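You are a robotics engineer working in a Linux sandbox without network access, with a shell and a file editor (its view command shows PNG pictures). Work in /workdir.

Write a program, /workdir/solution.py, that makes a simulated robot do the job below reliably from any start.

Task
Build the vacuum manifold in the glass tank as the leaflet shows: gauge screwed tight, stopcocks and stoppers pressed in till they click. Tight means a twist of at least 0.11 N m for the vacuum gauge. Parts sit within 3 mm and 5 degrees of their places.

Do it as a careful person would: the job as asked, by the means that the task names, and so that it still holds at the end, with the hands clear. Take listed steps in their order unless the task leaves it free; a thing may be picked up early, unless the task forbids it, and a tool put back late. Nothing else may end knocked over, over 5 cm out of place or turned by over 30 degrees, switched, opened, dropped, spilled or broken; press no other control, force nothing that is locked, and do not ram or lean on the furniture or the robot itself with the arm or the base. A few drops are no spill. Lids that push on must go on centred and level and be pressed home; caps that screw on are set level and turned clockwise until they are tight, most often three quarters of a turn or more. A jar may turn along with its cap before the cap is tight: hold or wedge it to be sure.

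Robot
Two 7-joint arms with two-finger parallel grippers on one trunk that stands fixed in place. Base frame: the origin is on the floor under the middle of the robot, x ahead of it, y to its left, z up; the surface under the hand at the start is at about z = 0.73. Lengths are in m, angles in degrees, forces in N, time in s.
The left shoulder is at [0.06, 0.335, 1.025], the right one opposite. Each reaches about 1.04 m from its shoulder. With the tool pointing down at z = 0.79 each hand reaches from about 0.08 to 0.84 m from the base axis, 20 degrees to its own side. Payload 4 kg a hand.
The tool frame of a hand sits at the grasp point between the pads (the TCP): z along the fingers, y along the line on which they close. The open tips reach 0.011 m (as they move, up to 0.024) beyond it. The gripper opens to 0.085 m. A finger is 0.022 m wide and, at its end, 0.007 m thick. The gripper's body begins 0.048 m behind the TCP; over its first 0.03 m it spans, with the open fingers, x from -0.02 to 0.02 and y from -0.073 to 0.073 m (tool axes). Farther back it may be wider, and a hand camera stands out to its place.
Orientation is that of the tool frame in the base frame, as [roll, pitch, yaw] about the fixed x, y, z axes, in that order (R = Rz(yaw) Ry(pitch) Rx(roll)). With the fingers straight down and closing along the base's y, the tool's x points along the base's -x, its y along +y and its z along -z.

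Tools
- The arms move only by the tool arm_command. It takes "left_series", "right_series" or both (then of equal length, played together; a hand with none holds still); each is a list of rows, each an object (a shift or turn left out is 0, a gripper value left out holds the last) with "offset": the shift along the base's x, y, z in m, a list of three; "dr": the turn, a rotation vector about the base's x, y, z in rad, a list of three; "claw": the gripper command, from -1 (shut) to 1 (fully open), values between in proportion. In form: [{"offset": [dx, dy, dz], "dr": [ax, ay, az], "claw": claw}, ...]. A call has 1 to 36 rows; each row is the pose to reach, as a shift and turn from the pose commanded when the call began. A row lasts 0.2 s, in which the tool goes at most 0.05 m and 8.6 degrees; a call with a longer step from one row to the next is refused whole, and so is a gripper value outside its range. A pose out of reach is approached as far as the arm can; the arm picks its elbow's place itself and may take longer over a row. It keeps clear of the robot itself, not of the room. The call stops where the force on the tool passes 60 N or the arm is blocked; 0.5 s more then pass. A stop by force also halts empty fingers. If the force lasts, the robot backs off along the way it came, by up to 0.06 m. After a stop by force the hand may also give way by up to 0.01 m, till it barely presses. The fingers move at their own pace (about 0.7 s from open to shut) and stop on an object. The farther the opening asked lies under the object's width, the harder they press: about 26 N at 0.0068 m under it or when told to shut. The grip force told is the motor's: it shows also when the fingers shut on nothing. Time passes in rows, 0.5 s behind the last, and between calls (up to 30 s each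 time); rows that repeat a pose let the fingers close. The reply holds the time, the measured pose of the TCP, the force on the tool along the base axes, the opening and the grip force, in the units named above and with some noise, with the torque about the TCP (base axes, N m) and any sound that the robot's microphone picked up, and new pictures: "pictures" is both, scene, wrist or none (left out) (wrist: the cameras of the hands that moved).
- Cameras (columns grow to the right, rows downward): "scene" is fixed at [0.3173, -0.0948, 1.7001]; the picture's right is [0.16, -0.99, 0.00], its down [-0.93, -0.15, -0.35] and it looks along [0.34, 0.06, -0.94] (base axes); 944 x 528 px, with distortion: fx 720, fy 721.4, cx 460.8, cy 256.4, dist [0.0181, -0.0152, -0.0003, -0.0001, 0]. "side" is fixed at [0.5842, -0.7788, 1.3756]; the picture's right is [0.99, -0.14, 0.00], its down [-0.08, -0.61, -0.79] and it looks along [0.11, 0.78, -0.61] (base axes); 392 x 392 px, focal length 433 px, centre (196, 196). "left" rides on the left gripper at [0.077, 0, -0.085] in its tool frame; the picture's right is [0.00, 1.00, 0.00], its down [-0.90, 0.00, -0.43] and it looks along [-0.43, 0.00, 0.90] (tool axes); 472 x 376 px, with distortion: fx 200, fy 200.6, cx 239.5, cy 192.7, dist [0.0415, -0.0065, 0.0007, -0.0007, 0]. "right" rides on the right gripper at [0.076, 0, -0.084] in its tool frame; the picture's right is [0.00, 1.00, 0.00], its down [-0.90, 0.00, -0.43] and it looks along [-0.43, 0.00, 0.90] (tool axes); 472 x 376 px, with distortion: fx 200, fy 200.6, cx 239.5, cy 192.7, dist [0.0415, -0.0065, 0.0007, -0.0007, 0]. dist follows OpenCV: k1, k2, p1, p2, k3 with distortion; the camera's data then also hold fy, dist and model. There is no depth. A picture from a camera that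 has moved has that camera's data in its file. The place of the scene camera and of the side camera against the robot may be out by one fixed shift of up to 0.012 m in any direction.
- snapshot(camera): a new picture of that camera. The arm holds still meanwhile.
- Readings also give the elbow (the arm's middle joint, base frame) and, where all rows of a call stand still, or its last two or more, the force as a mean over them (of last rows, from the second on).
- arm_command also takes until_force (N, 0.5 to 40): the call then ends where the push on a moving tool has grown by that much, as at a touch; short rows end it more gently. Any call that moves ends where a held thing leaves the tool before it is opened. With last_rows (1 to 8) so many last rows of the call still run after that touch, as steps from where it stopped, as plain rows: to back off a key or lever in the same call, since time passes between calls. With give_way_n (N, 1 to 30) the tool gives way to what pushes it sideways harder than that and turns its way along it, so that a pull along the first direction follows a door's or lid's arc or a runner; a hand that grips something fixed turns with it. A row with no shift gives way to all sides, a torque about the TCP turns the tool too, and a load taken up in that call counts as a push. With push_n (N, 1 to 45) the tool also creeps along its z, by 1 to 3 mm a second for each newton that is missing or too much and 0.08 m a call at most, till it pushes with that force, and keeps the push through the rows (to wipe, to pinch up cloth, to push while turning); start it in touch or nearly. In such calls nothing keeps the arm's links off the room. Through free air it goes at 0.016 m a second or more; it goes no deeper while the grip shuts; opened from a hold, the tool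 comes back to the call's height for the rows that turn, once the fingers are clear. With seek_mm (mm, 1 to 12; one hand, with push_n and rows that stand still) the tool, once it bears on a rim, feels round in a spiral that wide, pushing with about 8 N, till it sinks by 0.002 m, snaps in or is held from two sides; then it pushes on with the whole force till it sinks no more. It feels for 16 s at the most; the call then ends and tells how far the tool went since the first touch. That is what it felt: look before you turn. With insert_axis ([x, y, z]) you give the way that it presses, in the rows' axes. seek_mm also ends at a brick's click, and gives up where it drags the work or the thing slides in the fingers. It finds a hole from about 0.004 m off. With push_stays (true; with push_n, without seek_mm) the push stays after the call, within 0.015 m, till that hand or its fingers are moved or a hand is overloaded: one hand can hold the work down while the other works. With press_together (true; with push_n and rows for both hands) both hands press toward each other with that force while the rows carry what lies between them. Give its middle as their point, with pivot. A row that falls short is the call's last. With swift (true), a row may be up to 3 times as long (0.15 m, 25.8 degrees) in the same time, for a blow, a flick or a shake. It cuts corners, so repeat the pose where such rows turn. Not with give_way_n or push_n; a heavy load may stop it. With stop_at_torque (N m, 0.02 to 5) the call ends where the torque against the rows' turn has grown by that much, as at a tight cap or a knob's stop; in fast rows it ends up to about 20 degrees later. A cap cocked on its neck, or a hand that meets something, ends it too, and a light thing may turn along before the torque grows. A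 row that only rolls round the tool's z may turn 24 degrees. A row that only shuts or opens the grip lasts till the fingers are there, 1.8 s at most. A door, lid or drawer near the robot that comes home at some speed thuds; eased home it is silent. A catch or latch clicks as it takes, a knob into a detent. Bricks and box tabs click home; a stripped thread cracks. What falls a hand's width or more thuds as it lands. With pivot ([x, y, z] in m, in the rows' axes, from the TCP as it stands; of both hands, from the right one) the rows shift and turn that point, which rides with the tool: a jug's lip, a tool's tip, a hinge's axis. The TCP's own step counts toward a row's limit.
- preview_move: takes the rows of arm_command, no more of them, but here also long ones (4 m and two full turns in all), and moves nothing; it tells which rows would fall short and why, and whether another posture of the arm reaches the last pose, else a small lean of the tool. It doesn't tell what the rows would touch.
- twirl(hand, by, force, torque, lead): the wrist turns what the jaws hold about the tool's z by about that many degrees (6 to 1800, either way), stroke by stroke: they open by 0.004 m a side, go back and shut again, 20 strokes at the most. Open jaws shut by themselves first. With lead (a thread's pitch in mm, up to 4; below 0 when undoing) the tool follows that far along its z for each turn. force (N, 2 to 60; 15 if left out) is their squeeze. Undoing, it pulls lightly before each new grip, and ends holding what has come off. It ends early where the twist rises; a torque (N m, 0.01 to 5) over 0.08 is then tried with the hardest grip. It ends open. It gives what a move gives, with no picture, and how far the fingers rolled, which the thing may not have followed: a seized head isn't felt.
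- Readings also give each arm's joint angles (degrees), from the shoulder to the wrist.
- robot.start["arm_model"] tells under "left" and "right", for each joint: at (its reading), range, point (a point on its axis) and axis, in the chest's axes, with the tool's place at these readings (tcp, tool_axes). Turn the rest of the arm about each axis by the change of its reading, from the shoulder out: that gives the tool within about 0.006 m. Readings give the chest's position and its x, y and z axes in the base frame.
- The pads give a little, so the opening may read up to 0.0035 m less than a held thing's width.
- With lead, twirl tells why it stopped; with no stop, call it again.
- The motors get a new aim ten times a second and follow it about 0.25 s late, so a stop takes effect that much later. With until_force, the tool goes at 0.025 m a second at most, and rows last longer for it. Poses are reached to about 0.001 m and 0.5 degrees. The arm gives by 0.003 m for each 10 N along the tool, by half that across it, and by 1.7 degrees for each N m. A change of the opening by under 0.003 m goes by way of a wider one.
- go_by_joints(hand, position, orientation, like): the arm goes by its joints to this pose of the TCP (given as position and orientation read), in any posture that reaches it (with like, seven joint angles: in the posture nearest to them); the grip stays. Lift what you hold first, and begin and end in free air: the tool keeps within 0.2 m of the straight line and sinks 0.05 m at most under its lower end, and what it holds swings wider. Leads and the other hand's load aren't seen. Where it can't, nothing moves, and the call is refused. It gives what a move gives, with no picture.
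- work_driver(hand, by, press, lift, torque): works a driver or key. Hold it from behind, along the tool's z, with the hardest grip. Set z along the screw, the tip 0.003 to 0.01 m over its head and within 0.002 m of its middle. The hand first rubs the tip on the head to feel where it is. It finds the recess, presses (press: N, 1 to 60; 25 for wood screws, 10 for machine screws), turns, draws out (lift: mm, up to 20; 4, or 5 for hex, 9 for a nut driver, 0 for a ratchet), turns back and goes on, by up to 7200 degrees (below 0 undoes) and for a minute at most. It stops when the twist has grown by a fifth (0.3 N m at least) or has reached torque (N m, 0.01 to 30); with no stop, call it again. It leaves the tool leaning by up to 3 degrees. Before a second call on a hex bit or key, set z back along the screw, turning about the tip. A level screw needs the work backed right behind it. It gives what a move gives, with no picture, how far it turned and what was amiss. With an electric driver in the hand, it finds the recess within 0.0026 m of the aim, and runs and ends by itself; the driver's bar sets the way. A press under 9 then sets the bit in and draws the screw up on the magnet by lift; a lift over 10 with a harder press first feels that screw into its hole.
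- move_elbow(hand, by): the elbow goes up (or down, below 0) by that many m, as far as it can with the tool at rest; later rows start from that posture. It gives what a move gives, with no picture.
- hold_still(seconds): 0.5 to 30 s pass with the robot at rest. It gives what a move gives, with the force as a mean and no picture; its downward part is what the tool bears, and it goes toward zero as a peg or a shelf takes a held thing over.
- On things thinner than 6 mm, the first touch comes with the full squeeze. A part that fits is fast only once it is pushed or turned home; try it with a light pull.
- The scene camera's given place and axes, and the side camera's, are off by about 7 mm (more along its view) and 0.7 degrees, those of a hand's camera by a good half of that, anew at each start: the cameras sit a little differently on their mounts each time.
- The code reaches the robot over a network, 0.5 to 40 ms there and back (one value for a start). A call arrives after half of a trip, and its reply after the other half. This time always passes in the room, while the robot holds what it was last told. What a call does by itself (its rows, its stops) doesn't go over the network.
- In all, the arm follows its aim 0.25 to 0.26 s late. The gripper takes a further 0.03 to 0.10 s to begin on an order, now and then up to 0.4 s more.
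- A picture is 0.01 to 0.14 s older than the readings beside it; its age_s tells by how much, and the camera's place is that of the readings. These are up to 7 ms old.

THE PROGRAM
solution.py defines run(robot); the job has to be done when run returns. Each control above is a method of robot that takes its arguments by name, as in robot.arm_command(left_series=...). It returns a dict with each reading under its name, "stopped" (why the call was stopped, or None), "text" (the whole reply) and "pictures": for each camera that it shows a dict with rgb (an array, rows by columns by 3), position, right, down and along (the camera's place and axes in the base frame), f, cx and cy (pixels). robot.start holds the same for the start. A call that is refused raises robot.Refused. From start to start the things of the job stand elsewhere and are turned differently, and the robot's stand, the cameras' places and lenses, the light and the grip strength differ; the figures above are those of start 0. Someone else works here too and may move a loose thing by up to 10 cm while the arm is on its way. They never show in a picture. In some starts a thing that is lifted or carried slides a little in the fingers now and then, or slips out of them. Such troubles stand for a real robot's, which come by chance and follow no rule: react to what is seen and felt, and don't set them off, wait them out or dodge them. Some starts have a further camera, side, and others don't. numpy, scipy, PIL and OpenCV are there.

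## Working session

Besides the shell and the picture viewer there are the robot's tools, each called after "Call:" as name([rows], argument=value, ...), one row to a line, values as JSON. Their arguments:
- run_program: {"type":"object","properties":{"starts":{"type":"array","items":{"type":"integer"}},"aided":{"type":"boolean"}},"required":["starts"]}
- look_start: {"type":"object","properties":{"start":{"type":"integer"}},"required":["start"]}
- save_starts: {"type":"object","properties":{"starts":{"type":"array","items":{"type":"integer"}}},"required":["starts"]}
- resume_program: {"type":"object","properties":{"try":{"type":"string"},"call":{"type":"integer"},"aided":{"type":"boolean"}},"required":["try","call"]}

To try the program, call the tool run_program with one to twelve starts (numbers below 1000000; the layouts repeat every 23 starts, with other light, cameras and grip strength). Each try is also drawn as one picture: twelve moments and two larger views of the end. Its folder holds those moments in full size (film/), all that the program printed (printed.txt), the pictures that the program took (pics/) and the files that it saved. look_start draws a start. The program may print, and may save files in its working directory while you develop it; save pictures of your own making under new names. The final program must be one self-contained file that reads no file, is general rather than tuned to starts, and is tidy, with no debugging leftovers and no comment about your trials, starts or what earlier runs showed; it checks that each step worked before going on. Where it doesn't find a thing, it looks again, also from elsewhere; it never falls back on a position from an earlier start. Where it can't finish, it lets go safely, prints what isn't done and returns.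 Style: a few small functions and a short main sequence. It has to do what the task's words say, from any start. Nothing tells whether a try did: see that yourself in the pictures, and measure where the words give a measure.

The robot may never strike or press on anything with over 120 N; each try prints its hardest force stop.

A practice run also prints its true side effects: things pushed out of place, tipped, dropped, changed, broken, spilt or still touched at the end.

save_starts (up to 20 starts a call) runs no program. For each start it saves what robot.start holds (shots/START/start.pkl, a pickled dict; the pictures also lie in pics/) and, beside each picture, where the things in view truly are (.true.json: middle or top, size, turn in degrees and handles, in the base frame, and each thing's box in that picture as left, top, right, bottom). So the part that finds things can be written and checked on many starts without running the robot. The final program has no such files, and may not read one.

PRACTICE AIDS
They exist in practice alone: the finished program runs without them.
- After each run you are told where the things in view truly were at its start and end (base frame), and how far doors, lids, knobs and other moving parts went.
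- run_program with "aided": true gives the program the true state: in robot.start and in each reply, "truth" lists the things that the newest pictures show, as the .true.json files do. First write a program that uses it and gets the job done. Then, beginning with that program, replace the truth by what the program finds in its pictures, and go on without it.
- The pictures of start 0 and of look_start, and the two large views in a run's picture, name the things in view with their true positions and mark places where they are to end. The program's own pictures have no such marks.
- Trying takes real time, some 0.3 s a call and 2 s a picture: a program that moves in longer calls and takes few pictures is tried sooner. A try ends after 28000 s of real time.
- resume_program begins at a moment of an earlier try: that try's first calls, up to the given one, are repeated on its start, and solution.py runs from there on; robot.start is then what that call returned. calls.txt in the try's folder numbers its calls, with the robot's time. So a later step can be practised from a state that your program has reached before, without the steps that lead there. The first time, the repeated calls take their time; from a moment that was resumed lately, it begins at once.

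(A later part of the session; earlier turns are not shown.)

```bash
cd /workdir; cat src/g_look.py
```

```text
# ---------------------------------------------------------------- looking round

OUTLOOKS = [((480, 230, 950), (0, 0, 0), 30), ((560, 40, 930), (20, 0, 0), 45), ((590, 100, 945), (22, -12, 0), 120),
            ((610, 50, 945), (36, 0, 0), 215), ((520, 130, 930), (10, 0, 0), 215), ((560, 100, 940), (20, 15, 0), 290)]
PARTS = ['tank', 'rack', 'gasket', 'cover', 'tube stand', 'parts stand', 'gauge', *CARTRIDGES,
         *['tube', 'stopcock', 'stopper'] * 4]
OVERHEAD, GLARE = TABLE + 85, np.log(225)


class Bench:
    """The two arms, and the things known on the table in front of them, the leaflet first."""

    def __init__(self, robot):
        self.arms = [Arm(robot, hand) for hand in HANDS]
        self.things, self.confirmed, self.blocked, self.stirred = [], set(), [], False
        self.wall, self.beside, self.room = TABLE, TABLE, None

    def the(self, kind):
        return next((thing for thing in self.things if thing.kind == kind), None)

    def loose(self):
        loads = [arm.load for arm in self.arms]
        return [thing for thing in self.things[1:] if not thing.base and thing not in loads]

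    def others(self, *things):
        return [thing for thing in self.things if thing not in things]

    def riders(self, thing):
        """The parts that have been fitted to a thing, and those fitted to them."""
        return [rider for part in self.things if part.base is thing for rider in (part, *self.riders(part))]

    def move(self, thing, pose):
        thing.pose = pose
        for rider in self.riders(thing):
            rider.pose = rider.seat.goal

    def missing(self):
        return list((Counter(PARTS) - Counter(thing.kind for thing in self.things)).elements())

    def relief(self, arm, floor=OVERHEAD):
        """What this arm has to pass over, with room for unknown things up to the floor."""
        hands = [other.body() for other in self.arms if other is not arm]
        return Relief(self.others(arm.load) + hands, np.maximum(self.beside, floor))

    def travel(self, arm, goal, opening=None):
        """Take the hand to the goal; the other hand makes way."""
        self.park(*[other for other in self.arms if other is not arm])
        if arm.awkward():
            self.park(arm)
        arm.go(arm.route(goal, self.relief(arm)), opening=opening)

    def park(self, arm):
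        if not arm.parked:
            goal = arm.stance(np.multiply(PARKING, (1, arm.side, 1)), 0 * Z, np.clip(165 - arm.joints[6], 60, 200))
            arm.follow(arm.route(goal, self.relief(arm)))
            arm.tidy_posture()
            arm.parked = True

    def first_look(self):
        """Views of the table from a few fixed, high poses; they tell how the cameras sit and where the leaflet is."""
        views = []
        for arm in self.arms:
            for place, lean, twist in OUTLOOKS:
                mirror = np.array([1, arm.side, 1])
                self.travel(arm, arm.stance(place * mirror, lean * mirror, twist))
                views.append(arm.view())
            arm.camera, tone = views[-1], usual_table_tone(views[-len(OUTLOOKS):])
            for view in views[-len(OUTLOOKS):]:
                view.tone = tone
        self.things = [find_leaflet(views, calibrate(views))]
        self.wall, self.beside = surroundings(self.things[0])
        self.room = Relief(self.things, self.beside)
        return views

    def usable(self, views):
        """The views, less those of a camera so overexposed that it is better to rely on the other one alone."""
        dimmer, brighter = sorted(self.arms, key=lambda arm: arm.camera.tone[0])
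        brighter.blind = brighter.camera.tone[0] > GLARE > dimmer.camera.tone[0]
        brighter.camera.valid &= not brighter.blind
        return [view for view in views if view.hand == dimmer.hand or not brighter.blind]

    def viewpoints(self, arm, aims, distance, relief):
        """Poses of the hand, clear of everything, from which its camera has one of the aims in the middle."""
        leans = np.r_[[(0, 0)], lattice((22, 45), (-70, -35, 0, 35, 70))]
        aim, lean, twist = lattice(range(len(aims)), range(len(leans)), (30, 80, 130, 180, 230, 290)).T
        lean = heading(bearing(aims[aim] - arm.shoulder) + leans[lean, 1]) * leans[lean, :1]
        sight = apply(arm.camera.on_hand, np.array([0, -0.2, 0.98]) * distance)
        poses = arm.stance(aims[aim], lean, twist) @ frame(-sight)
        rise = relief.depth(apply(poses, arm.outline()[::2])) + 15
        poses = shifted(poses, Z * np.maximum(rise, 0)[:, None])
        return poses[(arm.strain(poses) < 1) & (rise < 120)]

    def next_view(self, arms, points, need, earlier, distance, floor):
        """The arm and the pose whose view best adds to what the earlier ones show of the points."""
        some = np.random.default_rng(len(earlier)).choice(len(points), 10, p=need ** 2 / np.sum(need ** 2))
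        wide = np.ptp(points, axis=0).max() > distance
        aims = np.r_[[need @ points / need.sum()], points[some] if wide else points[:0]]
        eyes, options = np.array([view.eye for view in earlier] + [1e4 * Z]), []
        for arm in arms:
            poses = self.viewpoints(arm, aims, distance, self.relief(arm, floor))
            cameras = poses @ arm.camera.on_hand
            fresh = ramp(norm(cameras[:, None, :3, 3] - eyes).min(1), 0, distance / 2)
            shift, turning = gap(arm.pose, poses) if len(poses) else (poses[:, 0], poses[:, 0])
            ease = 1 / (1 + norm(shift) / 2000 + norm(turning) / 700 + arm.strain(poses) / 10 + arm.parked / 4)
            gains = np.minimum(arm.camera.worth(points, distance, cameras) * fresh[:, None], need) * ease[:, None]
            blocks = self.things + [other.body() for other in self.arms if other is not arm and not other.parked]
            options += [(gains[i, ~hidden(cameras[i, :3, 3], points, blocks)].sum(), arm, poses[i])
                        for i in np.argsort(-gains.sum(1))[:30]]
        for gain, arm, pose in sorted(options, key=lambda option: -option[0])[:8]:
            if gain > 0.02 * len(points) and arm.manages(arm.route(pose, self.relief(arm))):
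                return arm, pose
        return None, None

    def look_over(self, points, want, distance, floor=OVERHEAD, views=()):
        """Add views, from about this distance, till each point has been seen from as many sides as wanted."""
        views, arms = list(views), [arm for arm in self.arms if not arm.load]
        for arm in self.arms:
            if arm.load:
                self.park(arm)
        for _ in range(24):
            seen = sum(view.worth(points, distance) * ~hidden(view.eye, points, self.things) for view in views)
            need = np.clip(want - seen + np.zeros(len(points)), 0, 1)
            if need.mean() <= 0.03:
                break
            arm, pose = self.next_view(arms, points, need, views, distance, floor)
            if not arm:
                break
            self.travel(arm, pose)
            views.append(arm.view())
        return views

    def find(self, views, points, small, doubted=()):
        """Find the doubted things and the missing ones, either the small or the large, round the points."""
        stale = [thing for thing in doubted if thing.shape.small == small]
        wanted = [kind for kind in self.missing() if SHAPES[kind].small == small] + [thing.kind for thing in stale]
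        unsure = [thing for thing in doubted if thing.shape.small >= small]
        known = self.others(*unsure, *[rider for thing in unsure for rider in self.riders(thing)])
        for new in Search(views, points, known).find(wanted, stale) if wanted else ():
            old = min((t for t in stale if t.kind == new.kind), key=lambda t: norm(t.middle - new.middle), default=None)
            if new.kind == 'tank' and (new.pose[:3, 0] @ old.pose[:3, 0] < 0 if old else faces_back(new, views)):
                new.pose = new.pose @ frame(axes=turn(Z * 180))
            log('   found', new.kind, new.middle, round(tilt(new.pose)), round(new.score, 2), old and gap(old.pose, new.pose)[0], tdiff(new))
            self.stirred |= not old or norm(old.middle - new.middle) > 5
            if old:
                stale.remove(old)
                self.update(old, new)
            else:
                self.things.append(new)
        self.things = self.others(*[thing for thing in stale if not (thing.seat or self.riders(thing))])

    def update(self, thing, seen):
        """Take in where a thing has been found. A fitted part counts as loose again if it is clearly elsewhere."""
        moved = norm(thing.middle - seen.middle)
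        if moved < 3:
            self.confirmed.add(thing)
        if thing.seat and moved > 8 and seen.score > 0.6:
            thing.seat.vacate()
        if not thing.seat:
            thing.score, thing.exact, thing.inspected = seen.score, seen.exact, thing.inspected and moved < 3
            self.move(thing, seen.pose)

    def search(self, points, doubted, want, distance):
        """Look over the points afresh and find there the doubted things and whatever else is missing."""
        views = self.look_over(points, want, distance)
        for small in (False, True) if views else ():
            self.find(views, points, small, doubted)
        for cover in [rider for thing in doubted for rider in self.riders(thing) if rider.kind == 'cover']:
            seen = self.refit(cover, views)
            log('   cover', round(seen.score, 2), *gap(cover.pose, seen.pose), tdiff(seen))
            if seen.score > 0.5:
                self.move(cover, seen.pose)

    def inspect(self, thing):
        """Look at a thing from nearby and settle anew what it is and how it lies."""
        self.search(thing.skin[::len(thing.skin) // 40] + Z, [thing], 1.3 if thing.shape.small else 0.8, 180)
        thing.inspected = True

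    def inspect_doubtful(self):
        for thing in self.loose():
            plain = thing.score >= 0.55 and thing.exact and tilt(thing.pose) <= 3
            if not (plain or thing.inspected or thing.kind == 'tube'):
                self.inspect(thing)

    def company(self, thing):
        """The thing and all that may have moved with it: the stand that it is in, and the parts on or near either."""
        stands = [t for t in self.things if t.kind in STANDS and support(thing.middle + Z * 100, [t]) > TABLE]
        return list({thing, *stands, *[t for t in self.loose() for large in (thing, *stands)
                                       if t.shape.small and norm(t.middle - large.middle) < large.shape.radius]})

    def suspect(self, thing):
        """The thing itself; for a hand that was stopped, what it may have met."""
        if thing.kind != 'hand':
            return thing
        away = {other: KDTree(thing.skin).query(other.skin[::5])[0].min() for other in self.loose()}
        return min((other for other in away if away[other] < 50), key=away.get, default=thing)

    def look_for(self, doubted=()):
        """Find things that are no longer where they were, and any other that is missing."""
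        for thing in map(self.suspect, doubted):
            if thing in self.things:
                around = thing.middle * [1, 1, 0] + lattice(spread(-110, 110, 20), spread(-110, 110, 20), [TABLE + 20])
                self.search(around, self.company(thing), 1.7, 220)
        self.inspect_doubtful()
        for distance in (260, 190):
            if self.missing():
                self.search(table_points(self.things[0], 30), [t for t in self.loose() if t.score < 0.5], 2, distance)
                self.inspect_doubtful()

    def survey(self):
        views = self.usable(self.first_look())
        points = table_points(self.things[0], 30)
        views = self.look_over(points, 3, 300, OVERHEAD + 35, views)
        for small in (False, True):
            self.find(views, points, small)
            refine(views, [thing for thing in self.loose() if thing.score > 0.5])
        log('mounts', *[arm.camera.mount for arm in self.arms])
        self.look_for()

    def showing(self, thing, views):
        points, others = apply(thing.pose, thing.shape.edges[::3, 0]), self.others(thing)
        return [view for view in views if view.shows(points, others).mean() > 0.4]

    def refit(self, thing, views):
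        """The thing where the views show it, with how clearly they do; not a number if they cannot tell."""
        seen, views = Thing(thing.kind, thing.pose), self.showing(thing, views)
        seen.score, slack = np.nan, slack_of(thing, tipping=False)
        if views:
            starts = [(shifted(thing.pose, way), slack) for way in (0 * Z, *3.5 * heading(np.arange(0, 360, 60)))]
            seen = best_fit(thing, starts, views, self.others(thing))
        follow_lever(seen, views, self.others(thing), slack)
        return seen

    def still_fits(self, thing, view):
        """How clearly the view shows the thing right where it is thought to be."""
        return fit(Thing(thing.kind, thing.pose), [view], self.others(thing), slack_of(thing) / 10, (1.5,))

    def check(self, arm, place, focus):
        """Take a picture, refit the load and the thing in focus to it, and see that the things round the place
        are still there."""
        view, doubted = arm.view(), []
        if arm.load:
            arm.watch_load(view)
        for thing in self.things[1:]:
            near = norm((thing.middle - place)[:2]) < 110 + thing.shape.radius
            if thing is focus or near and thing in self.loose() and thing.kind != 'tube':
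                seen = self.refit(thing, [view])
                if thing is focus or seen.score < 0.4: log('   seen', '*' * (thing is focus), thing.kind, round(seen.score, 2), 'was', round(thing.score, 2), gap(thing.pose, seen.pose)[0], round(gap(thing.pose, seen.pose)[1][2], 1), tdiff(seen))
                jump = norm(seen.skin - thing.skin).max() * bool(arm.load)
                if jump > 2.5 and self.riders(thing) and self.still_fits(thing, view) > max(seen.score - 0.1, 0.5):
                    continue
                if seen.score < (0.3 - 0.1 * thing.shape.small if thing is not focus else 0.65 if jump > 3.5 else 0.35):
                    doubted += [self.the('tank') if thing.base else thing] * (thing not in self.confirmed)
                    self.confirmed |= {thing} if thing.base else set()
                elif thing is focus and seen.score > 0.75 * (1.5 < jump <= 3.5):
                    self.move(thing, seen.pose)
        if doubted:
            raise Trouble(f'the {doubted[0].kind} was not where it had been', *doubted)
```

```bash
cd /workdir; cat src/i_act.py
```

```text
# ---------------------------------------------------------------- picking and placing

DOWNWARD, WARY = {'insert_axis': [0, 0, -1]}, {'until_force': 7}
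PRESS = {'rack': 3, 'gasket': 5, 'cover': 8, 'gauge': 4}
LEEWAY = {'gasket': 1.7, 'cover': 1.2, 'gauge': 2.5, 'tube': 5, 'rack': 9, 'cartridge': 3.5}
CLICKS = ('stopcock', 'stopper')
EDGING = [(-2.5, -1.5, 2.5, 3, 6), (-2.5, -1.5, -3, 3, 6), (1.5, -1.5, -3, 3, 6), (1.5, -1.5, -3, 0, 6),
          (1.5, 1.5, -3, 0, 6), (1.5, 1.5, -3.5, 0, 0), (0.5, 0.5, -5, 0, 0)]
CROSS = np.array([0 * X, X, -X, 0 * X, Y, -Y, 0 * X])
DAB, THREAD, TIGHT = np.array([3, -4]), 3, 0.22


def hover(bench, arm, focus, where, height, opening=None):
    """Come down to this height over where(), a pose that follows the thing in focus, and look at it."""
    def tips():
        return apply(where(), Z * 20)

    tall = max([OVERHEAD] + [t.skin[:, 2].max() for t in bench.others(arm.load)[1:]
                             if norm((t.middle - tips())[:2]) < 120 + t.shape.radius])
    outline = apply(where(), arm.outline())
    safe = max(tall + 12 - outline[:, 2].min(), min(bench.room.depth(outline, 0), 250))
    bench.travel(arm, arm.shaft(where(), 0, max(safe, height))[-1], opening)
    bench.check(arm, tips(), focus)
    if safe > height + 15:
        arm.go(arm.shaft(where(), safe, height), 20, **WARY)
        bench.check(arm, tips(), focus)


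def grip(move, thing):
    """Shut the fingers on the thing, which thereby comes to their middle and squares up with them."""
    arm = move.arm
    arm.grip(0)
    if not GRIPS[thing.kind].width - 4.5 < arm.opening < move.width + 2:
        let_go(arm, move.opening, 30)
        raise Trouble(f'the fingers did not shut on the {thing.kind} as they should', thing)
    shift, turning = gap(frame(), inv(thing.pose @ move.grasp) @ arm.pose)
    arm.load, arm.hold = thing, inv(move.grasp @ frame(shift * [1, 0, 1], turn(turning * Y)))


def let_go(arm, opening, rise):
    """Open the fingers, less far if they meet something, and draw the hand up."""
    arm.load = None
    arm.grip(opening)
    if arm.opening < opening - 1.5:
        arm.grip(arm.opening - 2)
    arm.rise(rise)


def landmark(bench, thing):
    """What best shows where a thing is, and the thing's pose on that: for a glass tube it is its stand."""
    stand = bench.the('tube stand')
    for home in homes(stand, 'tube') if stand and thing.kind == 'tube' else ():
        if norm(apply(stand.pose @ home, thing.shape.middle) - thing.middle) < 7:
            return stand, frame(home[:3, 3], stand.pose[:3, :3].T @ thing.pose[:3, :3])
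    return thing, frame()


def take(bench, thing, move):
    """Come down on the thing and grip it."""
    arm, planned = move.arm, thing.pose
    focus, offset = landmark(bench, thing)
    clear = thing.skin[:, 2].max() - apply(thing.pose @ move.grasp, hand_shape(round(move.opening)).skin)[:, 2].min()
    hover(bench, arm, focus, lambda: focus.pose @ offset @ move.grasp, clear + 15, move.opening)
    thing.pose = focus.pose @ offset
    if norm(gap(planned, thing.pose)[0]) > 5 or norm(gap(planned, thing.pose)[1]) > 20:
        raise Trouble(f'the {thing.kind} stands a little otherwise than planned for')
    tool = thing.pose @ move.grasp
    arm.go(arm.shaft(tool, arm.pose[2, 3] - tool[2, 3], clear + 3), 12)
    arm.settle(shifted(tool, Z * (clear + 3)), 1)
    if arm.follow([tool], 4, until_force=4) and arm.pose[2, 3] > tool[2, 3] + 2:
        arm.rise(clear + 10)
        raise Trouble(f'the fingers met something on their way to the {thing.kind}', thing)
    arm.settle(tool)
    grip(move, thing)


def sound_out(arm, seat, spin):
    """Touch the cover beside the seat with the load's foot, which tells how far the load has slid in the fingers."""
    tool = seat.goal @ frame([0, 9, seat.depth - 0.5]) @ spin @ inv(arm.hold)
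    arm.go([shifted(tool, Z * 7)], 8, **WARY)
    if arm.follow([shifted(tool, -Z * 4)], 1, until_force=2.5):
        log('   sounded', round((arm.pose - tool)[2, 3], 1))
        arm.hold = shifted(arm.hold, arm.pose[2, :3] * (tool - arm.pose)[2, 3])
    arm.rise(4)


def shorten_grip(move):
    """Rest the gasket askew on the tank's rim and grip it anew with the very tips, which then clear the rim."""
    arm, gasket = move.arm, move.arm.load
    rest = move.seat.goal @ frame(Z * move.seat.depth, turn(Z * 12)) @ move.spin
    above, below = shifted(rest @ inv(arm.hold), np.outer((6, -6), Z))
    arm.go([above], 8, **WARY)
    arm.follow([below], 1, until_force=2.5)
    arm.load, gasket.pose = None, shifted(rest, (arm.pose - above)[:3, 3] * [1, 1, 0])
    arm.grip(move.width + 10)
    tool = shifted(arm.pose, Z * (rest[2, 3] + 6.5 - apply(arm.pose, hand_shape(move.width).skin)[:, 2].min()))
    arm.go([tool], 3)
    arm.settle(tool)
    grip(move._replace(grasp=inv(gasket.pose) @ tool), gasket)
    arm.rise(5)


def dab_in(arm, seat, spin):
    """Get the foot of a small part into the seat: bring it down lightly where the hole is likeliest, till it sinks.
    Close to the hole it stops a little lower, on the chamfer."""
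    spots = lattice(spread(-3, 3, 0.25), spread(-3, 3, 0.25), spread(-1, 1, 0.25))
    odds = np.exp(-1.4 * norm(spots[:, :2]) - 2 * np.abs(spots[:, 2]))
    for attempt in range(13):
        aim = spots[np.argmax(odds)] * [1, 1, 0] + np.outer(seat.depth + DAB, Z)
        above, below = seat.goal @ frame(aim) @ spin @ inv(arm.hold)
        arm.go([above], 8, **({} if attempt else WARY))
        arm.settle(above, 0.5)
        arm.follow([below], 1, until_force=2.5)
        foot = local(seat.goal, arm.load.pose[:3, 3]) - Z * seat.depth
        log('   dab', attempt, foot, gap(seat.goal @ spin, arm.load.pose)[1])
        if foot[2] < -2:
            return True
        away = norm((spots - foot)[:, :2])
        surprise = foot[2] - spots[:, 2] + 1.1 * (1 - ramp(away, 0.8, 1.6))
        odds *= (1 - 0.8 * np.exp(-(away / 0.8) ** 2)) * (0.12 + np.exp(-(surprise / 0.5) ** 2))
    return False


def edge_in(arm, seat, spin):
    """Get the foot of a long part into the seat, one end first and then one side; else the other way round."""
    skin = arm.load.shape.skin
    corner = skin[skin[:, 2] < 0.1].max(0)
    way = np.array([frame(corner + [x, y, seat.depth + z], turn([-roll, pitch, 0])) @ frame(-corner)
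                    for x, y, z, pitch, roll in EDGING])
    ways = [seat.goal @ flip @ way @ flip @ spin @ inv(arm.hold) for flip in (frame(), frame(axes=turn(Z * 180)))]
    for first, *rest in sorted(ways, key=lambda poses: max(arm.strain(poses).max(), 0.7)):
        arm.go([first], 8, **WARY)
        arm.settle(first, 1)
        arm.follow(rest, 1, until_force=15)
        log('   edge', local(seat.goal, arm.load.pose[:3, 3]) - Z * seat.depth, gap(seat.goal @ spin, arm.load.pose)[1])
        if local(seat.goal, arm.load.pose[:3, 3])[2] < seat.depth - 2:
            return True
    return False


def press(arm, force):
    arm.command([arm.pose] * 6, push_n=force, give_way_n=1, **DOWNWARD)


def press_to_click(arm, clicks):
    """Press till so many things in all have clicked in; on a cartridge only lightly, or its stopcock pops out."""
    for force in (4, 7, 12) if arm.load.kind == 'stopcock' else (3,):
        if arm.clicks < clicks:
            press(arm, force)


def lower(arm, seat, spin):
    """Lower the load into the seat and press it home. Returns how much is left to go."""
    tool, clicks = seat.goal @ spin @ inv(arm.hold), arm.clicks + (seat.final and seat.kind in CLICKS)
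    drop = seat.drop * (seat.kind != 'gasket')

    def left():
        return arm.pose[2, 3] - tool[2, 3]

    if not seat.depth:
        arm.settle(shifted(tool, Z * 2.5))
    if not seat.depth or (dab_in if arm.load.shape.small else edge_in)(arm, seat, spin):
        line = shifted(arm.pose, -Z * left()) if arm.load.shape.small else tool
        for _ in range(5):
            before = left()
            for height, step in (drop + 4, 5), (drop or (-2 if seat.depth else -8), 1.2):
                if left() > height + step:
                    arm.follow([shifted(line, Z * height)], step, until_force=2.5 if arm.load.shape.small else 4)
            if seat.final and seat.kind in PRESS:
                press(arm, PRESS[seat.kind])
            if left() < drop + 2 or left() > before - 2:
                break
        press_to_click(arm, clicks)
    for reach in (2, 3.5) * (seat.final and seat.kind in FLAT):
        if left() > 0.7:
            arm.command(paced(shifted(arm.pose, CROSS @ seat.goal[:3, :3].T * reach), reach / 3), push_n=3, **DOWNWARD)
            press(arm, PRESS[seat.kind])
    return left() - drop


def best_outlook(arm, pose, base):
    """The shift of the hand that lets its camera see most of the base, past the load."""
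    shifts = np.concatenate([heading(np.arange(0, 360, 30)) * far for far in (60, 100)])
    points = apply(base.pose, base.shape.edges[:, 0])

    def seen(tool):
        camera = tool @ arm.camera.on_hand
        clear = ~hidden(camera[:3, 3], points, [Thing(arm.load.kind, tool @ arm.hold)])
        return np.mean(arm.camera.sees(arm.camera.pixels(points, camera)) * clear) - ramp(arm.strain(tool), 0.7, 1)

    return max(shifts, key=lambda shift: seen(shifted(pose, shift)) - norm(shift) / 500)


def place(bench, move):
    """Put the load in the move's seat and let go of it."""
    arm, seat, thing, base = move.arm, move.seat, move.arm.load, move.seat.footing

    def tool():
        return seat.goal @ move.spin @ inv(arm.hold)

    aside = best_outlook(arm, shifted(tool(), Z * (seat.depth + 30)), base) if base and not thing.shape.small else 0 * Z
    hover(bench, arm, base, lambda: shifted(tool(), aside), seat.depth + 30)
    heights = max(arm.pose[2, 3] - tool()[2, 3], seat.depth + 10), seat.depth + 6
    arm.go(shifted(tool(), np.outer(heights, Z)), 15, **WARY)
    if seat.final and seat.kind == 'gauge':
        sound_out(arm, seat, move.spin)
    if seat.final and seat.kind == 'gasket':
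        shorten_grip(move)
    log('   aim', thing.kind, seat.goal[:3, 3], arm.clicks)
    clicks, left = arm.clicks, lower(arm, seat, move.spin)
    log('   left', round(left, 1), 'off', (arm.pose - tool())[:2, 3], arm.clicks)
    leeway = LEEWAY.get(family(thing.kind), 2) if seat.depth else 8
    if arm.clicks <= clicks and (seat.final and seat.kind == 'stopcock' or left > leeway):
        arm.rise(seat.depth + 10 - min(left, seat.depth), 4)
        raise Trouble(f'the {thing.kind} did not go in')
    thing.pose = shifted(seat.goal @ move.spin, (arm.pose - tool())[:3, 3] * [1, 1, 0] * (not base))
    if seat.final:
        seat.thing, thing.seat, thing.pose = thing, seat, seat.goal
    let_go(arm, move.release, seat.drop + 45)


def reseat(bench, part, move, clicks):
    """Grip a fitted part again, turn it to the move's seat and press till all that popped out has clicked in."""
    arm = move.arm
    take(bench, part, move)
    if part.kind == 'stopcock':
        angle = gap(part.pose, move.seat.goal)[1][2]
        angles = spread(0, angle + np.clip(angle / 10, -0.5, 0.5), 6)
        arm.follow(turned(arm.pose, np.outer([*angles, angles[-1]], Z), part.pose[:3, 3]))
    if arm.clicks < clicks:
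        arm.follow([shifted(arm.pose, -Z * 2)], 1, until_force=2)
    press_to_click(arm, clicks)
    part.pose = move.seat.goal
    let_go(arm, move.release, 45)


def strokes(bench, gauge):
    """The arm and the poses of its hand, round the gauge clockwise, that make the longest stroke."""
    relief, best = Relief(bench.others(gauge), bench.wall), (0, None, None)
    for arm, lean in itertools.product(bench.arms, (0, 8, -8, 16, -16, 25, -25)):
        tool = frame(Z * 32, turn(Y * lean) @ DOWN) @ frame(Z * (7 - fingertip(38)))
        poses = frame(gauge.pose[:3, 3], turn(np.outer(np.arange(0, -720, -7.5), Z))) @ tool
        free = (arm.strain(shifted(poses, Z * 10)) < 0.8) & (relief.crowding(apply(poses, hand_shape(54).skin)) < 2)
        runs, count = ndimage.label(free)
        for run in (poses[runs == i + 1] for i in range(count)):
            best = max(best, (len(run) - abs(lean) / 2 - 4 * arm.parked, arm, run), key=lambda option: option[0])
    return best[1:]


def creep(arm, poses, axis):
    """Turn on in small steps; returns whether the twist about the upright axis came up to TIGHT."""
    def twist():
        return arm.torque[2] + np.cross(arm.pose[:3, 3] - axis, arm.force)[2] / 1000

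    rest = twist()
    for pose in paced(poses, 10, 4):
        arm.command([frame([*pose[:2, 3], arm.pose[2, 3]], pose[:3, :3])] * 3, push_n=5, **DOWNWARD)
        log('   twist', round(twist() - rest, 2))
        if twist() - rest > TIGHT:
            return True
    return False


def screw_in(bench, gauge):
    """Turn the gauge clockwise in strokes till the twist rises, and then slowly till it is tight."""
    arm, poses = strokes(bench, gauge)
    log('   stroke', arm.hand, len(poses), tilt(poses[0]))
    around, snug = inv(gauge.pose) @ poses, False
    hover(bench, arm, gauge.base, lambda: gauge.pose @ around[0], 30, 54)
    poses = gauge.pose @ around
    for _ in range(30):
        arm.go([poses[0]], 8)
        arm.settle(poses[0])
        arm.grip(0)
        if abs(arm.opening - GRIPS['gauge'].width) > 3:
            let_go(arm, 54, 40)
            raise Trouble('the fingers did not shut on the gauge as they should', bench.the('tank'))
        if snug and creep(arm, poses[:8], gauge.middle):
            return let_go(arm, 54, 40)
        stroke = shifted(poses, Z * (arm.pose - poses[0])[2, 3])
        snug = not snug and arm.follow(stroke, push_n=5, stop_at_torque=0.15, **DOWNWARD)
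        arm.grip(54)
        arm.go(poses[np.argmin(norm(gap(poses, arm.pose)[1]))::-1])
    raise Trouble('the gauge did not get tight')
```

```bash
cd /workdir; cat src/d_find.py; grep -n "def overlap" -A22 src/b_model.py; grep -n "class Seat" -A45 src/*.py | head -80
```

```text
# ---------------------------------------------------------------- finding things

HUES = {'orange': (5, 7, 0.7), 'yellow': (19, 8, 0.6), 'green': (112, 30, 0.3), 'purple': (-119, 25, 0.3),
        'red': (-24, 14, 0.35), 'blue': (180, 20, 0.55), 'brass': (13, 10, 0.55)}
CLASSES = ('dark', 'white', 'grey', 'navy', *HUES, 'table', 'tube', 'milky')
CELL = 3


def tones(rgb):
    """Lightness, yellowness and greenness, on a log scale."""
    red, green, blue = np.moveaxis(np.log(rgb + 4), -1, 0)
    return np.stack([(red + green + blue) / 3, red - blue, green - (red + blue) / 2], -1)


def table_tone(samples, guess):
    for _ in range(3):
        alike = (np.abs(samples - guess) < [0.5, 0.07, 0.04]).all(-1)
        guess = np.median(samples[alike], 0) if alike.sum() > 200 else guess
    return guess


def usual_table_tone(views):
    """The table is the yellowest of the large surfaces in front of the robot."""
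    ground = lattice(spread(400, 850, 6), spread(-300, 350, 6), [TABLE])
    samples = np.concatenate([tones(sample(v.smooth, v.pixels(ground)[v.sees(v.pixels(ground))])) for v in views])
    return table_tone(samples, np.median(samples[samples[:, 1] > np.percentile(samples[:, 1], 65)], 0))


@functools.lru_cache(4)
def classify(view):
    """For each pixel, how well it suits each of CLASSES."""
    tone = tones(view.smooth)
    light, yellow, green = np.moveaxis(tone - np.float32(table_tone(tone[view.valid][::5], view.tone)), -1, 0)
    strength, hue = np.hypot(yellow + 0.13, green + 0.04), np.degrees(np.arctan2(green + 0.04, yellow + 0.13))
    plain = ramp(strength, 0.45, 0.3)
    layers = [plain * ramp(np.clip(-1.5 * yellow, 0, 0.3) - light, 0.42, 0.62),
              plain * ramp(light - yellow, 0.25, 0.42),
              plain * ramp(yellow, -0.06, -0.14) * ramp(np.abs(light), 0.5, 0.3),
              ramp(yellow, -0.14, -0.24) * ramp(light, -0.05, -0.2) * ramp(strength, 0.8, 0.6)]
    for middle, width, least in HUES.values():
        off = np.abs((hue - middle + 180) % 360 - 180)
        layers.append(ramp(strength, least * 0.6, least) * ramp(off, width * 1.5, width * 0.7))
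    layers.append(ramp(np.abs(yellow - 0.03), 0.13, 0.08) * ramp(np.abs(green), 0.06, 0.04) * ramp(light, -0.7, -0.5))
    layers += [np.maximum(layers[1], layers[2] * share) for share in (1, 0.75)]
    return np.stack([np.uint8(layer * 255) for layer in layers], -1)


def backdrop(view, things):
    """For each pixel, the height at which its ray meets one of the things (infinite on the hand), and its
    classes of colour, of which those that this thing explains count for little."""
    rows, columns = view.valid.shape
    rays = view.rays(lattice(np.arange(0.5, rows, 2), np.arange(0.5, columns, 2))[:, ::-1])
    far, explained = np.full(len(rays), 1e4), np.zeros((len(rays), len(CLASSES)), np.uint8)
    for thing in things:
        near = np.flatnonzero(norm(np.cross(rays, thing.middle - view.eye)) < thing.shape.radius)
        for solid, hit in zip(thing.shape.opaque, thing.hits(view.eye, rays[near], thing.shape.opaque)):
            first = near[hit < far[near]]
            far[first] = hit[hit < far[near]]
            explained[first] = np.isin(CLASSES, (*CLASSES[:4], 'tube') if thing.kind == 'leaflet' else solid.colour)
        tubes = thing.hits(view.eye, rays[near], [solid for solid in thing.shape.solids if solid.colour == 'tube'])
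        explained[near[(tubes < far[near]).any(0)], 1:3] = 1
        points = local(thing.pose, view.eye + rays[near] * far[near, None])
        for hole in thing.shape.holes:
            explained[near[norm(points - hole[:3]) < hole[3] / 2 + 1], CLASSES.index('dark')] = 1
    heights = np.float32(np.where(far < 1e4, view.eye[2] + rays[:, 2] * far, 0))
    heights, explained = (cv2.resize(cv2.dilate(a.reshape((rows + 1) // 2, (columns + 1) // 2, -1), np.ones((2, 2))),
                                     (columns, rows), interpolation=cv2.INTER_NEAREST) for a in (heights, explained))
    classes = np.minimum(classify(view), 255 - 165 * explained)
    classes[..., -1] = np.maximum(classes[..., 1], classes[..., 2] * 0.75)
    return np.int16(np.where(view.valid, heights + 0.5, 1e4)), classes


class Search:
    """Looks for things in a set of views, round the given points and among the things known (the leaflet first)."""

    def __init__(self, views, points, known):
        self.views, self.known, self.region = views, known, KDTree(points[:, :2])
        xs, ys = (np.arange(low - 45, high + 45, CELL) for low, high in zip(points.min(0)[:2], points.max(0)))
        self.ground = lattice(xs, ys, [0]).reshape(len(xs), -1, 3)
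        self.backdrops, self.levels = {view: backdrop(view, known) for view in views}, {}

    def likely(self, points):
        """Parts are seldom beside the table."""
        return 1 - 0.2 * ramp(np.abs(local(self.known[0].table, points)[..., 0]), TABLE_HALF + 5, TABLE_HALF + 30)

    def votes(self, z, colour):
        """For each cell at this height, the share of the views that show the colour there."""
        if z not in self.levels:
            total = count = 0
            for view, (heights, classes) in self.backdrops.items():
                pixels = np.float32(view.pixels(self.ground + Z * z))
                seen = cv2.remap(np.float32(heights < z + 1), pixels, None, cv2.INTER_NEAREST)
                total = total + cv2.remap(classes, pixels, None, cv2.INTER_NEAREST) * seen[..., None]
                count = count + seen
            self.levels[z] = np.uint8(total / np.maximum(count, min(2.5, len(self.views)))[..., None] + 0.5)
        return self.levels[z][..., CLASSES.index(colour)] / np.float32(255)

    def likeness(self, kind, poses, views):
        """For each pose: the share of the shape's surface that the views show in its colour, and that area."""
        shape, poses = SHAPES[kind], np.array(poses)
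        points = np.einsum('mij,kj->mki', poses[:, :3, :3], shape.patches) + poses[:, None, :3, 3]
        normals = np.einsum('mij,kj->mki', poses[:, :3, :3], shape.patch_normals)
        colours = np.array([CLASSES.index(c) for c in shape.patch_colours])
        weights = np.where(np.isin(shape.patch_colours, ('white', 'milky', 'grey', 'navy')), normals[..., 2] > 0.3, 1.0)
        weights *= np.where(shape.patch_colours == 'tube', 0.3, np.where(shape.patch_colours == 'red', 3, 1))
        good = area = 0
        for view in views:
            pixels = np.rint(np.clip(view.pixels(points), 0, np.array(view.valid.shape[::-1]) - 1)).astype(int)
            row, column = pixels[..., 1], pixels[..., 0]
            facing = shape.facing[np.argmax(local(poses, view.eye) @ DIRECTIONS.T, 1)] * weights
            heights, classes = self.backdrops[view]
            facing *= heights[row, column] < points[..., 2] + 1
            good, area = good + np.sum(facing * classes[row, column, colours], 1) / 255, area + facing.sum(1)
        return good / (area + 1), area

    def judge(self, kind, pose, views, reaches):
        """The thing fitted to the views from this pose on, with a score from 0 to 1."""
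        thing = Thing(kind, pose)
        edges = fit(thing, views, self.known, slack_of(thing), reaches)
        like = self.likeness(kind, [thing.pose], views)[0][0]
        edges += 0.3 * (1 - edges) * ramp(like, 0.6, 0.8) * (kind in CARTRIDGES)
        thing.score = edges * ramp(like, 0.05, 0.55) * (1 - 0.1 * (tilt(pose) > 1)) * self.likely(thing.middle)
        return thing

    def outline_matches(self, kind, lifts):
        """Level poses whose top face best matches the votes for its colour at any of these heights over the table."""
        solid = SHAPES[kind].solids[0]
        top = solid.middle[2] + solid.half[2]
        votes = np.max([self.votes(TABLE + lift + top, solid.colour) for lift in lifts], 0)
        span = np.arange(-44, 45) * CELL
        best, turns = np.full(votes.shape, -1.0), np.zeros(votes.shape)
        for angle in range(0, 180, 3):
            points = lattice(span, span, [top - 1]) @ turn(Z * angle)
            away = np.min([distance_to(s, points) for s in SHAPES[kind].opaque], 0).reshape(len(span), -1)
            inside, around = away < 0, (away > 1) & (away < 12)
            match = cv2.filter2D(votes, -1, np.float32(inside / inside.sum() - around / around.sum()),
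                                 borderType=cv2.BORDER_CONSTANT)
            turns[match > best], best = angle, np.maximum(best, match)
        for cell in summits(best, 15, 0.2, 3):
            pose = frame(self.ground[cell] + Z * (TABLE + np.mean(lifts)), turn(Z * turns[cell]))
            views = nearest_views(self.views, apply(pose, Z * top), self.known, 8)
            if views:
                yield best[cell], pose, views

    def tumbled(self, kind, pose, views):
        """The pose near this one, at any height and slant, whose colours agree best with the views."""
        random, poses, middle = np.random.default_rng(0), pose[None], frame(SHAPES[kind].middle)
        for scale in (1, 0.7, 0.5, 0.35, 0.2):
            steps = random.normal(size=(2, 300, 3)) * scale * np.array([[(8, 8, 10)], [(15, 10, 5)]])
            picks = poses[random.integers(len(poses), size=300)]
            tries = picks @ middle @ frame(steps[0], turn(steps[1])) @ inv(middle)
            sunken = np.maximum(TABLE - apply(tries, SHAPES[kind].patches)[..., 2].min(1), 0)
            poses = self.ranked(kind, np.r_[poses, shifted(tries, np.outer(sunken, Z))], views)[:8]
        return poses[0]

    def large_candidates(self, kind):
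        """The thing standing on the table; if it does not show so and may have fallen, also lying in any other way."""
        reaches, score, shape = (8, 5, 3, 2, 1.5), 0, SHAPES[kind]
        level = list(self.outline_matches(kind, [0]))
        for _, pose, views in level:
            for flip in (0, 180) if kind == 'parts stand' else (0,):
                thing = self.judge(kind, pose @ frame(axes=turn(Z * flip)), views, reaches)
                score = max(score, thing.score)
                yield thing
        for _, pose, views in level if score < 0.65 and kind in FLAT else ():
            thing = self.judge(kind, pose @ turned(frame(), X * 180, shape.middle), views, reaches)
            score = max(score, thing.score + 0.1)
            yield thing
        if score < 0.65 and kind in ROLLS:
            matches = [match for low in (0, 21, 49, 77)
                       for match in self.outline_matches(kind, range(low, low + 29, 7))]
            for _, pose, views in sorted(matches, key=lambda match: -match[0])[:3]:
                for roll in ROLLS[kind]:
                    rolled = pose @ turned(frame(), X * roll, shape.solids[0].middle * Z)
                    thing = self.judge(kind, self.tumbled(kind, rolled, views), views, reaches[1:])
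                    if thing.skin[:, 2].min() > TABLE - 4:
                        yield thing

    def blobs(self, colour, width):
        heights = TABLE + np.arange(7, 140, 7)
        votes = np.array([self.votes(z, colour) for z in heights])
        blur = np.array([0.5, width / CELL / 3.5, width / CELL / 3.5])
        contrast = ndimage.gaussian_filter(votes, blur) - 0.7 * ndimage.gaussian_filter(votes, blur * [1, 2.5, 2.5])
        cells = summits(contrast * self.likely(self.ground) ** 3, (5, 5, 5), 0.1, 60)
        return [self.ground[cell[1:]] + Z * heights[cell[0]] for cell in cells]

    def guesses(self, kind):
        """Poses in which the part rests with one of its marks on a blob of that colour, blob by blob."""
        resting = np.array(resting_poses(kind))
        for colour, mark, width in MARKS[kind]:
            options = []
            for blob in self.blobs(colour, width):
                floor = TABLE if kind == 'tube' else support(blob, self.known)
                poses = shifted(resting, (blob - apply(resting, mark)) * [1, 1, 0] + Z * floor)
                options.append(poses[np.abs(apply(poses, mark)[:, 2] - blob[2]) < 14 + width / 4])
            yield from [poses for poses in options if len(poses)][:20]

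    def centred(self, kind, pose, doubt, views):
        """The pose within this doubt whose colours agree best with the views; a long part that lies may also swing."""
        def best(poses):
            return self.ranked(kind, poses, views)[0]

        pose = best(shifted(pose, lattice(*[spread(-doubt, doubt, 2)] * 2, [0])))
        for swing in (12, 4) if SHAPES[kind].height > 50 and 1 < tilt(pose) < 179 else ():
            pose = best(turned(pose, np.outer(np.linspace(-swing, swing, 9), Z), apply(pose, MARKS[kind][0][1])))
            pose = best(shifted(pose, lattice(*[spread(-2, 2, 1)] * 2, [0])))
        return best(pose @ spins(kind))

    def small_candidates(self, kind):
        groups = [(stand.pose @ pose[None], 4 * (kind != 'tube')) for stand in self.known for pose in homes(stand, kind)
                  if self.region.query((stand.pose @ pose)[:2, 3])[0] < 45]
        for poses, doubt in groups + [(poses, 6) for poses in self.guesses(kind)]:
            views = nearest_views(self.views, apply(poses[0], SHAPES[kind].middle * 1.5), self.known, 6)
            order = self.ranked(kind, poses, views) if views else poses[:0]
            lying = np.abs(tilt(order) - 90) < 89
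            for pose in [*order[tilt(order) < 1][:1], *order[tilt(order) > 179][:1], *order[lying][:4]]:
                pose = self.centred(kind, pose, doubt, views)
                if self.likeness(kind, [pose], views)[0][0] > 0.3:
                    thing = self.judge(kind, pose, views, (3, 2, 1.5))
                    yield thing
                    if thing.score > 0.8:
                        break
                    if thing.score > 0.3 and 1 < tilt(pose) < 179 and kind in ('stopcock', 'stopper'):
                        reverse = turned(thing.pose, Z * 180, apply(thing.pose, MARKS[kind][0][1]))
                        yield self.judge(kind, self.ranked(kind, reverse @ spins(kind), views)[0], views, (3, 2, 1.5))

    def ranked(self, kind, poses, views):
        share, area = self.likeness(kind, poses, views)
        return poses[np.argsort((0.4 - share) * area)]

    def unmoved(self, things):
        for thing in things:
            views = nearest_views(self.views, thing.middle, self.known, 6)
            if views and thing.shape.small and not thing.seat:
                yield self.judge(thing.kind, thing.pose, views, (3, 2, 1.5))

    def find(self, wanted, stale=()):
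        """The best of the candidates for the wanted kinds (a list with repeats) that leave room for each other.
        The stale things may still be where they were."""
        wanted, found, candidates = list(wanted), [], list(self.unmoved(stale))
        for kind in dict.fromkeys(wanted):
            candidates += self.small_candidates(kind) if SHAPES[kind].small else self.large_candidates(kind)
        for thing in sorted(candidates, key=lambda t: -t.score - 0.15 * (t.kind in CARTRIDGES)):
            clear = thing.score > (0.28 if thing.kind == 'tank' else 0.4)
            if clear and thing.kind in wanted and not any(overlap(thing, t) for t in self.known + found):
                wanted.remove(thing.kind)
                follow_lever(thing, nearest_views(self.views, thing.middle, self.known, 4), self.known, slack_of(thing))
                found.append(thing)
        return found


def faces_back(tank, views):
    """Whether the white lettering, which marks the tank's front, is on the side of +y rather than of -y."""
    def lettering(side):
        strips = [apply(tank.pose, lattice(spread(-half, half, 2), side * spread(35, 43, 1), [4]))
                  for half in (38, 100)]
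        middle, whole = (np.array([tones(sample(v.smooth, v.pixels(strip)))[:, 0] for v in views]) for strip in strips)
        return np.median(middle.mean(1) - np.median(whole, 1))

    views = [view for view in views if view.sees(view.pixels(tank.skin)).mean() > 0.8] or views
    return lettering(1) > lettering(-1)


def summits(values, size, least, count):
    cells = np.argwhere((values == ndimage.maximum_filter(values, size)) & (values > least))
    return sorted(map(tuple, cells), key=lambda cell: -values[cell])[:count]


def lever_match(stopcock, view, things, angles):
    """For each of these turns of a stopcock, by how many pixels the red outweighs the rest where its lever would be."""
    middle = apply(stopcock.pose, Z * 17)
    far = local(view.pose, middle)[2]
    span = np.arange(-16, 17, 0.6) * view.lens[0, 0] / far
    pixels = view.pixels(middle) + lattice(span, span)
    rays = view.rays(pixels)
    red = sample(classify(view), pixels)[:, CLASSES.index('red')] / 255
    clear = view.shows(view.eye + rays * (norm(middle - view.eye) - 12), things)
    worth = (red - 0.35) * clear * (span[1] - span[0]) ** 2
    hits = [Thing('stopcock', stopcock.pose @ spin).hits(view.eye, rays, stopcock.shape.solids)
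            for spin in frame(axes=turn(np.outer(angles, Z)))]
    return np.array([worth @ (lever < np.min(body, 0)) for *body, lever in hits])


def follow_lever(thing, views, things, slack, pads=None):
    """Turn a stopcock about its axis to where the views show its lever, and note whether they do so exactly.
    Between the pads it cannot turn far."""
    if thing.kind == 'stopcock':
        angles = np.arange(-180, 180, 4) if pads is None else np.arange(-72, 73, 4)
        match = sum(lever_match(thing, view, things, angles) for view in views) - np.minimum(np.abs(angles) / 20, 4)
        best = angles[np.argmax(match)]
        thing.exact = match.max() > max(match[heading(angles) @ heading(best) < 0.97].max(), 0) + 8
        if thing.exact or pads is None and match.max() > max(match[np.abs(angles) < 30].max(), 0) + 5:
            thing.pose = thing.pose @ frame(axes=turn(Z * best))
            thing.score = max(thing.score, fit(thing, views, things, slack, (2, 1.5, 1.5), pads))
261:def overlap(a, b):
262-    """Whether a takes up room that b has, leaving aside b's holes."""
263-    if norm(a.middle - b.middle) > a.shape.radius + b.shape.radius:
264-        return False
265-    points = local(b.pose, apply(a.pose, a.shape.skin - a.shape.normals * 2))
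266-    inside = np.min([distance_to(s, points) for s in b.shape.solids], 0) < 0
267-    for hole in b.shape.holes[:0 if b.shape.small else None]:
268-        inside &= norm(points[:, :2] - hole[:2]) > hole[3] / 2 + 1
269-    return inside.mean() > 0.06
270-
271-
272-def motions(shifts=(), turns=()):
273-    """Rows of a shift and a turn: the ways in which a fit may move a thing, each as long as is usual for it."""
274-    return np.array([[*shift, 0, 0, 0] for shift in shifts] + [[0, 0, 0, *turning] for turning in turns], float)
275-
276-
277-def slack_of(thing, tipping=True):
278-    """The motions of a thing that rests where it is; a small one that lies may be allowed to tip."""
279-    axis = thing.pose[:3, 2]
280-    spin = axis * 15 * (thing.kind == 'stopcock' or not thing.shape.small)
281-    if not thing.shape.small and 0.01 < tilt(thing.pose) < 179.99:
282-        return motions([X * 10, Y * 10, Z * 4], [X * 5, Y * 5, Z * 15])
283-    if abs(axis[2]) > 0.99:
src/h_plan.py:14:class Seat:
src/h_plan.py-15-    """A place for a part on a base: a thing, another seat or None for the table. The part sinks into it by
src/h_plan.py-16-    depth, the last of which it may drop. A seat that is not final is only a rest on the way."""
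src/h_plan.py-17-
src/h_plan.py-18-    def __init__(self, kind, base, offset, depth=0, drop=0, final=True):
src/h_plan.py-19-        self.kind, self.base, self.offset, self.depth, self.drop, self.final = kind, base, offset, depth, drop, final
src/h_plan.py-20-        self.thing, self.done = None, False
src/h_plan.py-21-
src/h_plan.py-22-    def vacate(self):
src/h_plan.py-23-        self.thing.seat, self.thing = None, None
src/h_plan.py-24-
src/h_plan.py-25-    @property
src/h_plan.py-26-    def footing(self):
src/h_plan.py-27-        return getattr(self.base, 'thing', self.base)
src/h_plan.py-28-
src/h_plan.py-29-    @property
src/h_plan.py-30-    def goal(self):
src/h_plan.py-31-        return (self.footing.pose if self.footing else self.base.goal if self.base else frame()) @ self.offset
src/h_plan.py-32-
src/h_plan.py-33-
src/h_plan.py-34-def sunk(thing, things):
src/h_plan.py-35-    """How far a part has to rise to be clear of the hole that it may stand in."""
src/h_plan.py-36-    return max(support(thing.middle + Z * 100, [t for t in things if t is not thing]) - thing.skin[:, 2].min(), 0)
src/h_plan.py-37-
src/h_plan.py-38-
src/h_plan.py-39-@functools.cache
src/h_plan.py-40-def grasps(kind):
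src/h_plan.py-41-    """Poses of the tool in the part's frame, by turn about its axis and by style, and what speaks against each."""
src/h_plan.py-42-    width, low, high, _ = GRIPS[kind]
src/h_plan.py-43-    long = width > 50
src/h_plan.py-44-    styles = lattice(np.unique([LEANS, -LEANS]), (2, 4, 7, 11), (-50, -25, 0, 25, 50) if long else (-9, -5, 0, 5, 9))
src/h_plan.py-45-    steep = np.abs(styles[:, 0]) < 30
src/h_plan.py-46-    lean, depth, aside = styles[steep if long else (styles[:, 2] == 0) | ~steep].T
src/h_plan.py-47-    height = np.where(np.abs(lean) > 90, min(low + 6, (low + high) / 2), max(high - 6, (low + high) / 2))
src/h_plan.py-48-    tools = (frame(np.outer(aside * long, X) + np.outer(height, Z), turn(np.outer(lean, Y)) @ DOWN)
src/h_plan.py-49-             @ frame(np.outer(aside * (not long), X) + np.outer(depth - fingertip(width), Z)))
src/h_plan.py-50-    line = local(tools, np.outer(spread(low, high, 0.5), Z)) + (X * long * aside[:, None])[:, None] @ tools[:, :3, :3]
src/h_plan.py-51-    touch = np.sum((np.abs(line[..., 0]) < 11) & (line[..., 2] < fingertip(width)), 1) / 2
src/h_plan.py-52-    costs = 2.5 * ramp(touch, min(high - low, 12), 4) + NEVER * (touch < 4) + (11 - depth) / 8 + np.abs(aside) / 12
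src/h_plan.py-53-    costs += 6 * long * ramp(depth + high - height, 9, 5)
src/h_plan.py-54-    tools = frame(axes=turn(np.outer(range(0, 360, 180 if long else 15), Z)))[:, None] @ tools
src/h_plan.py-55-    if kind == 'stopcock':
src/h_plan.py-56-        costs = costs + 3 * ramp(tools[..., 1, 0], -0.75, 0.7) + 1.5 * (np.arange(24) % 3 > 0)[:, None]
src/h_plan.py-57-    return tools, costs + NEVER * np.array([clashes(SHAPES[kind], some, width, low) for some in tools])
src/h_plan.py-58-
src/h_plan.py-59-
```

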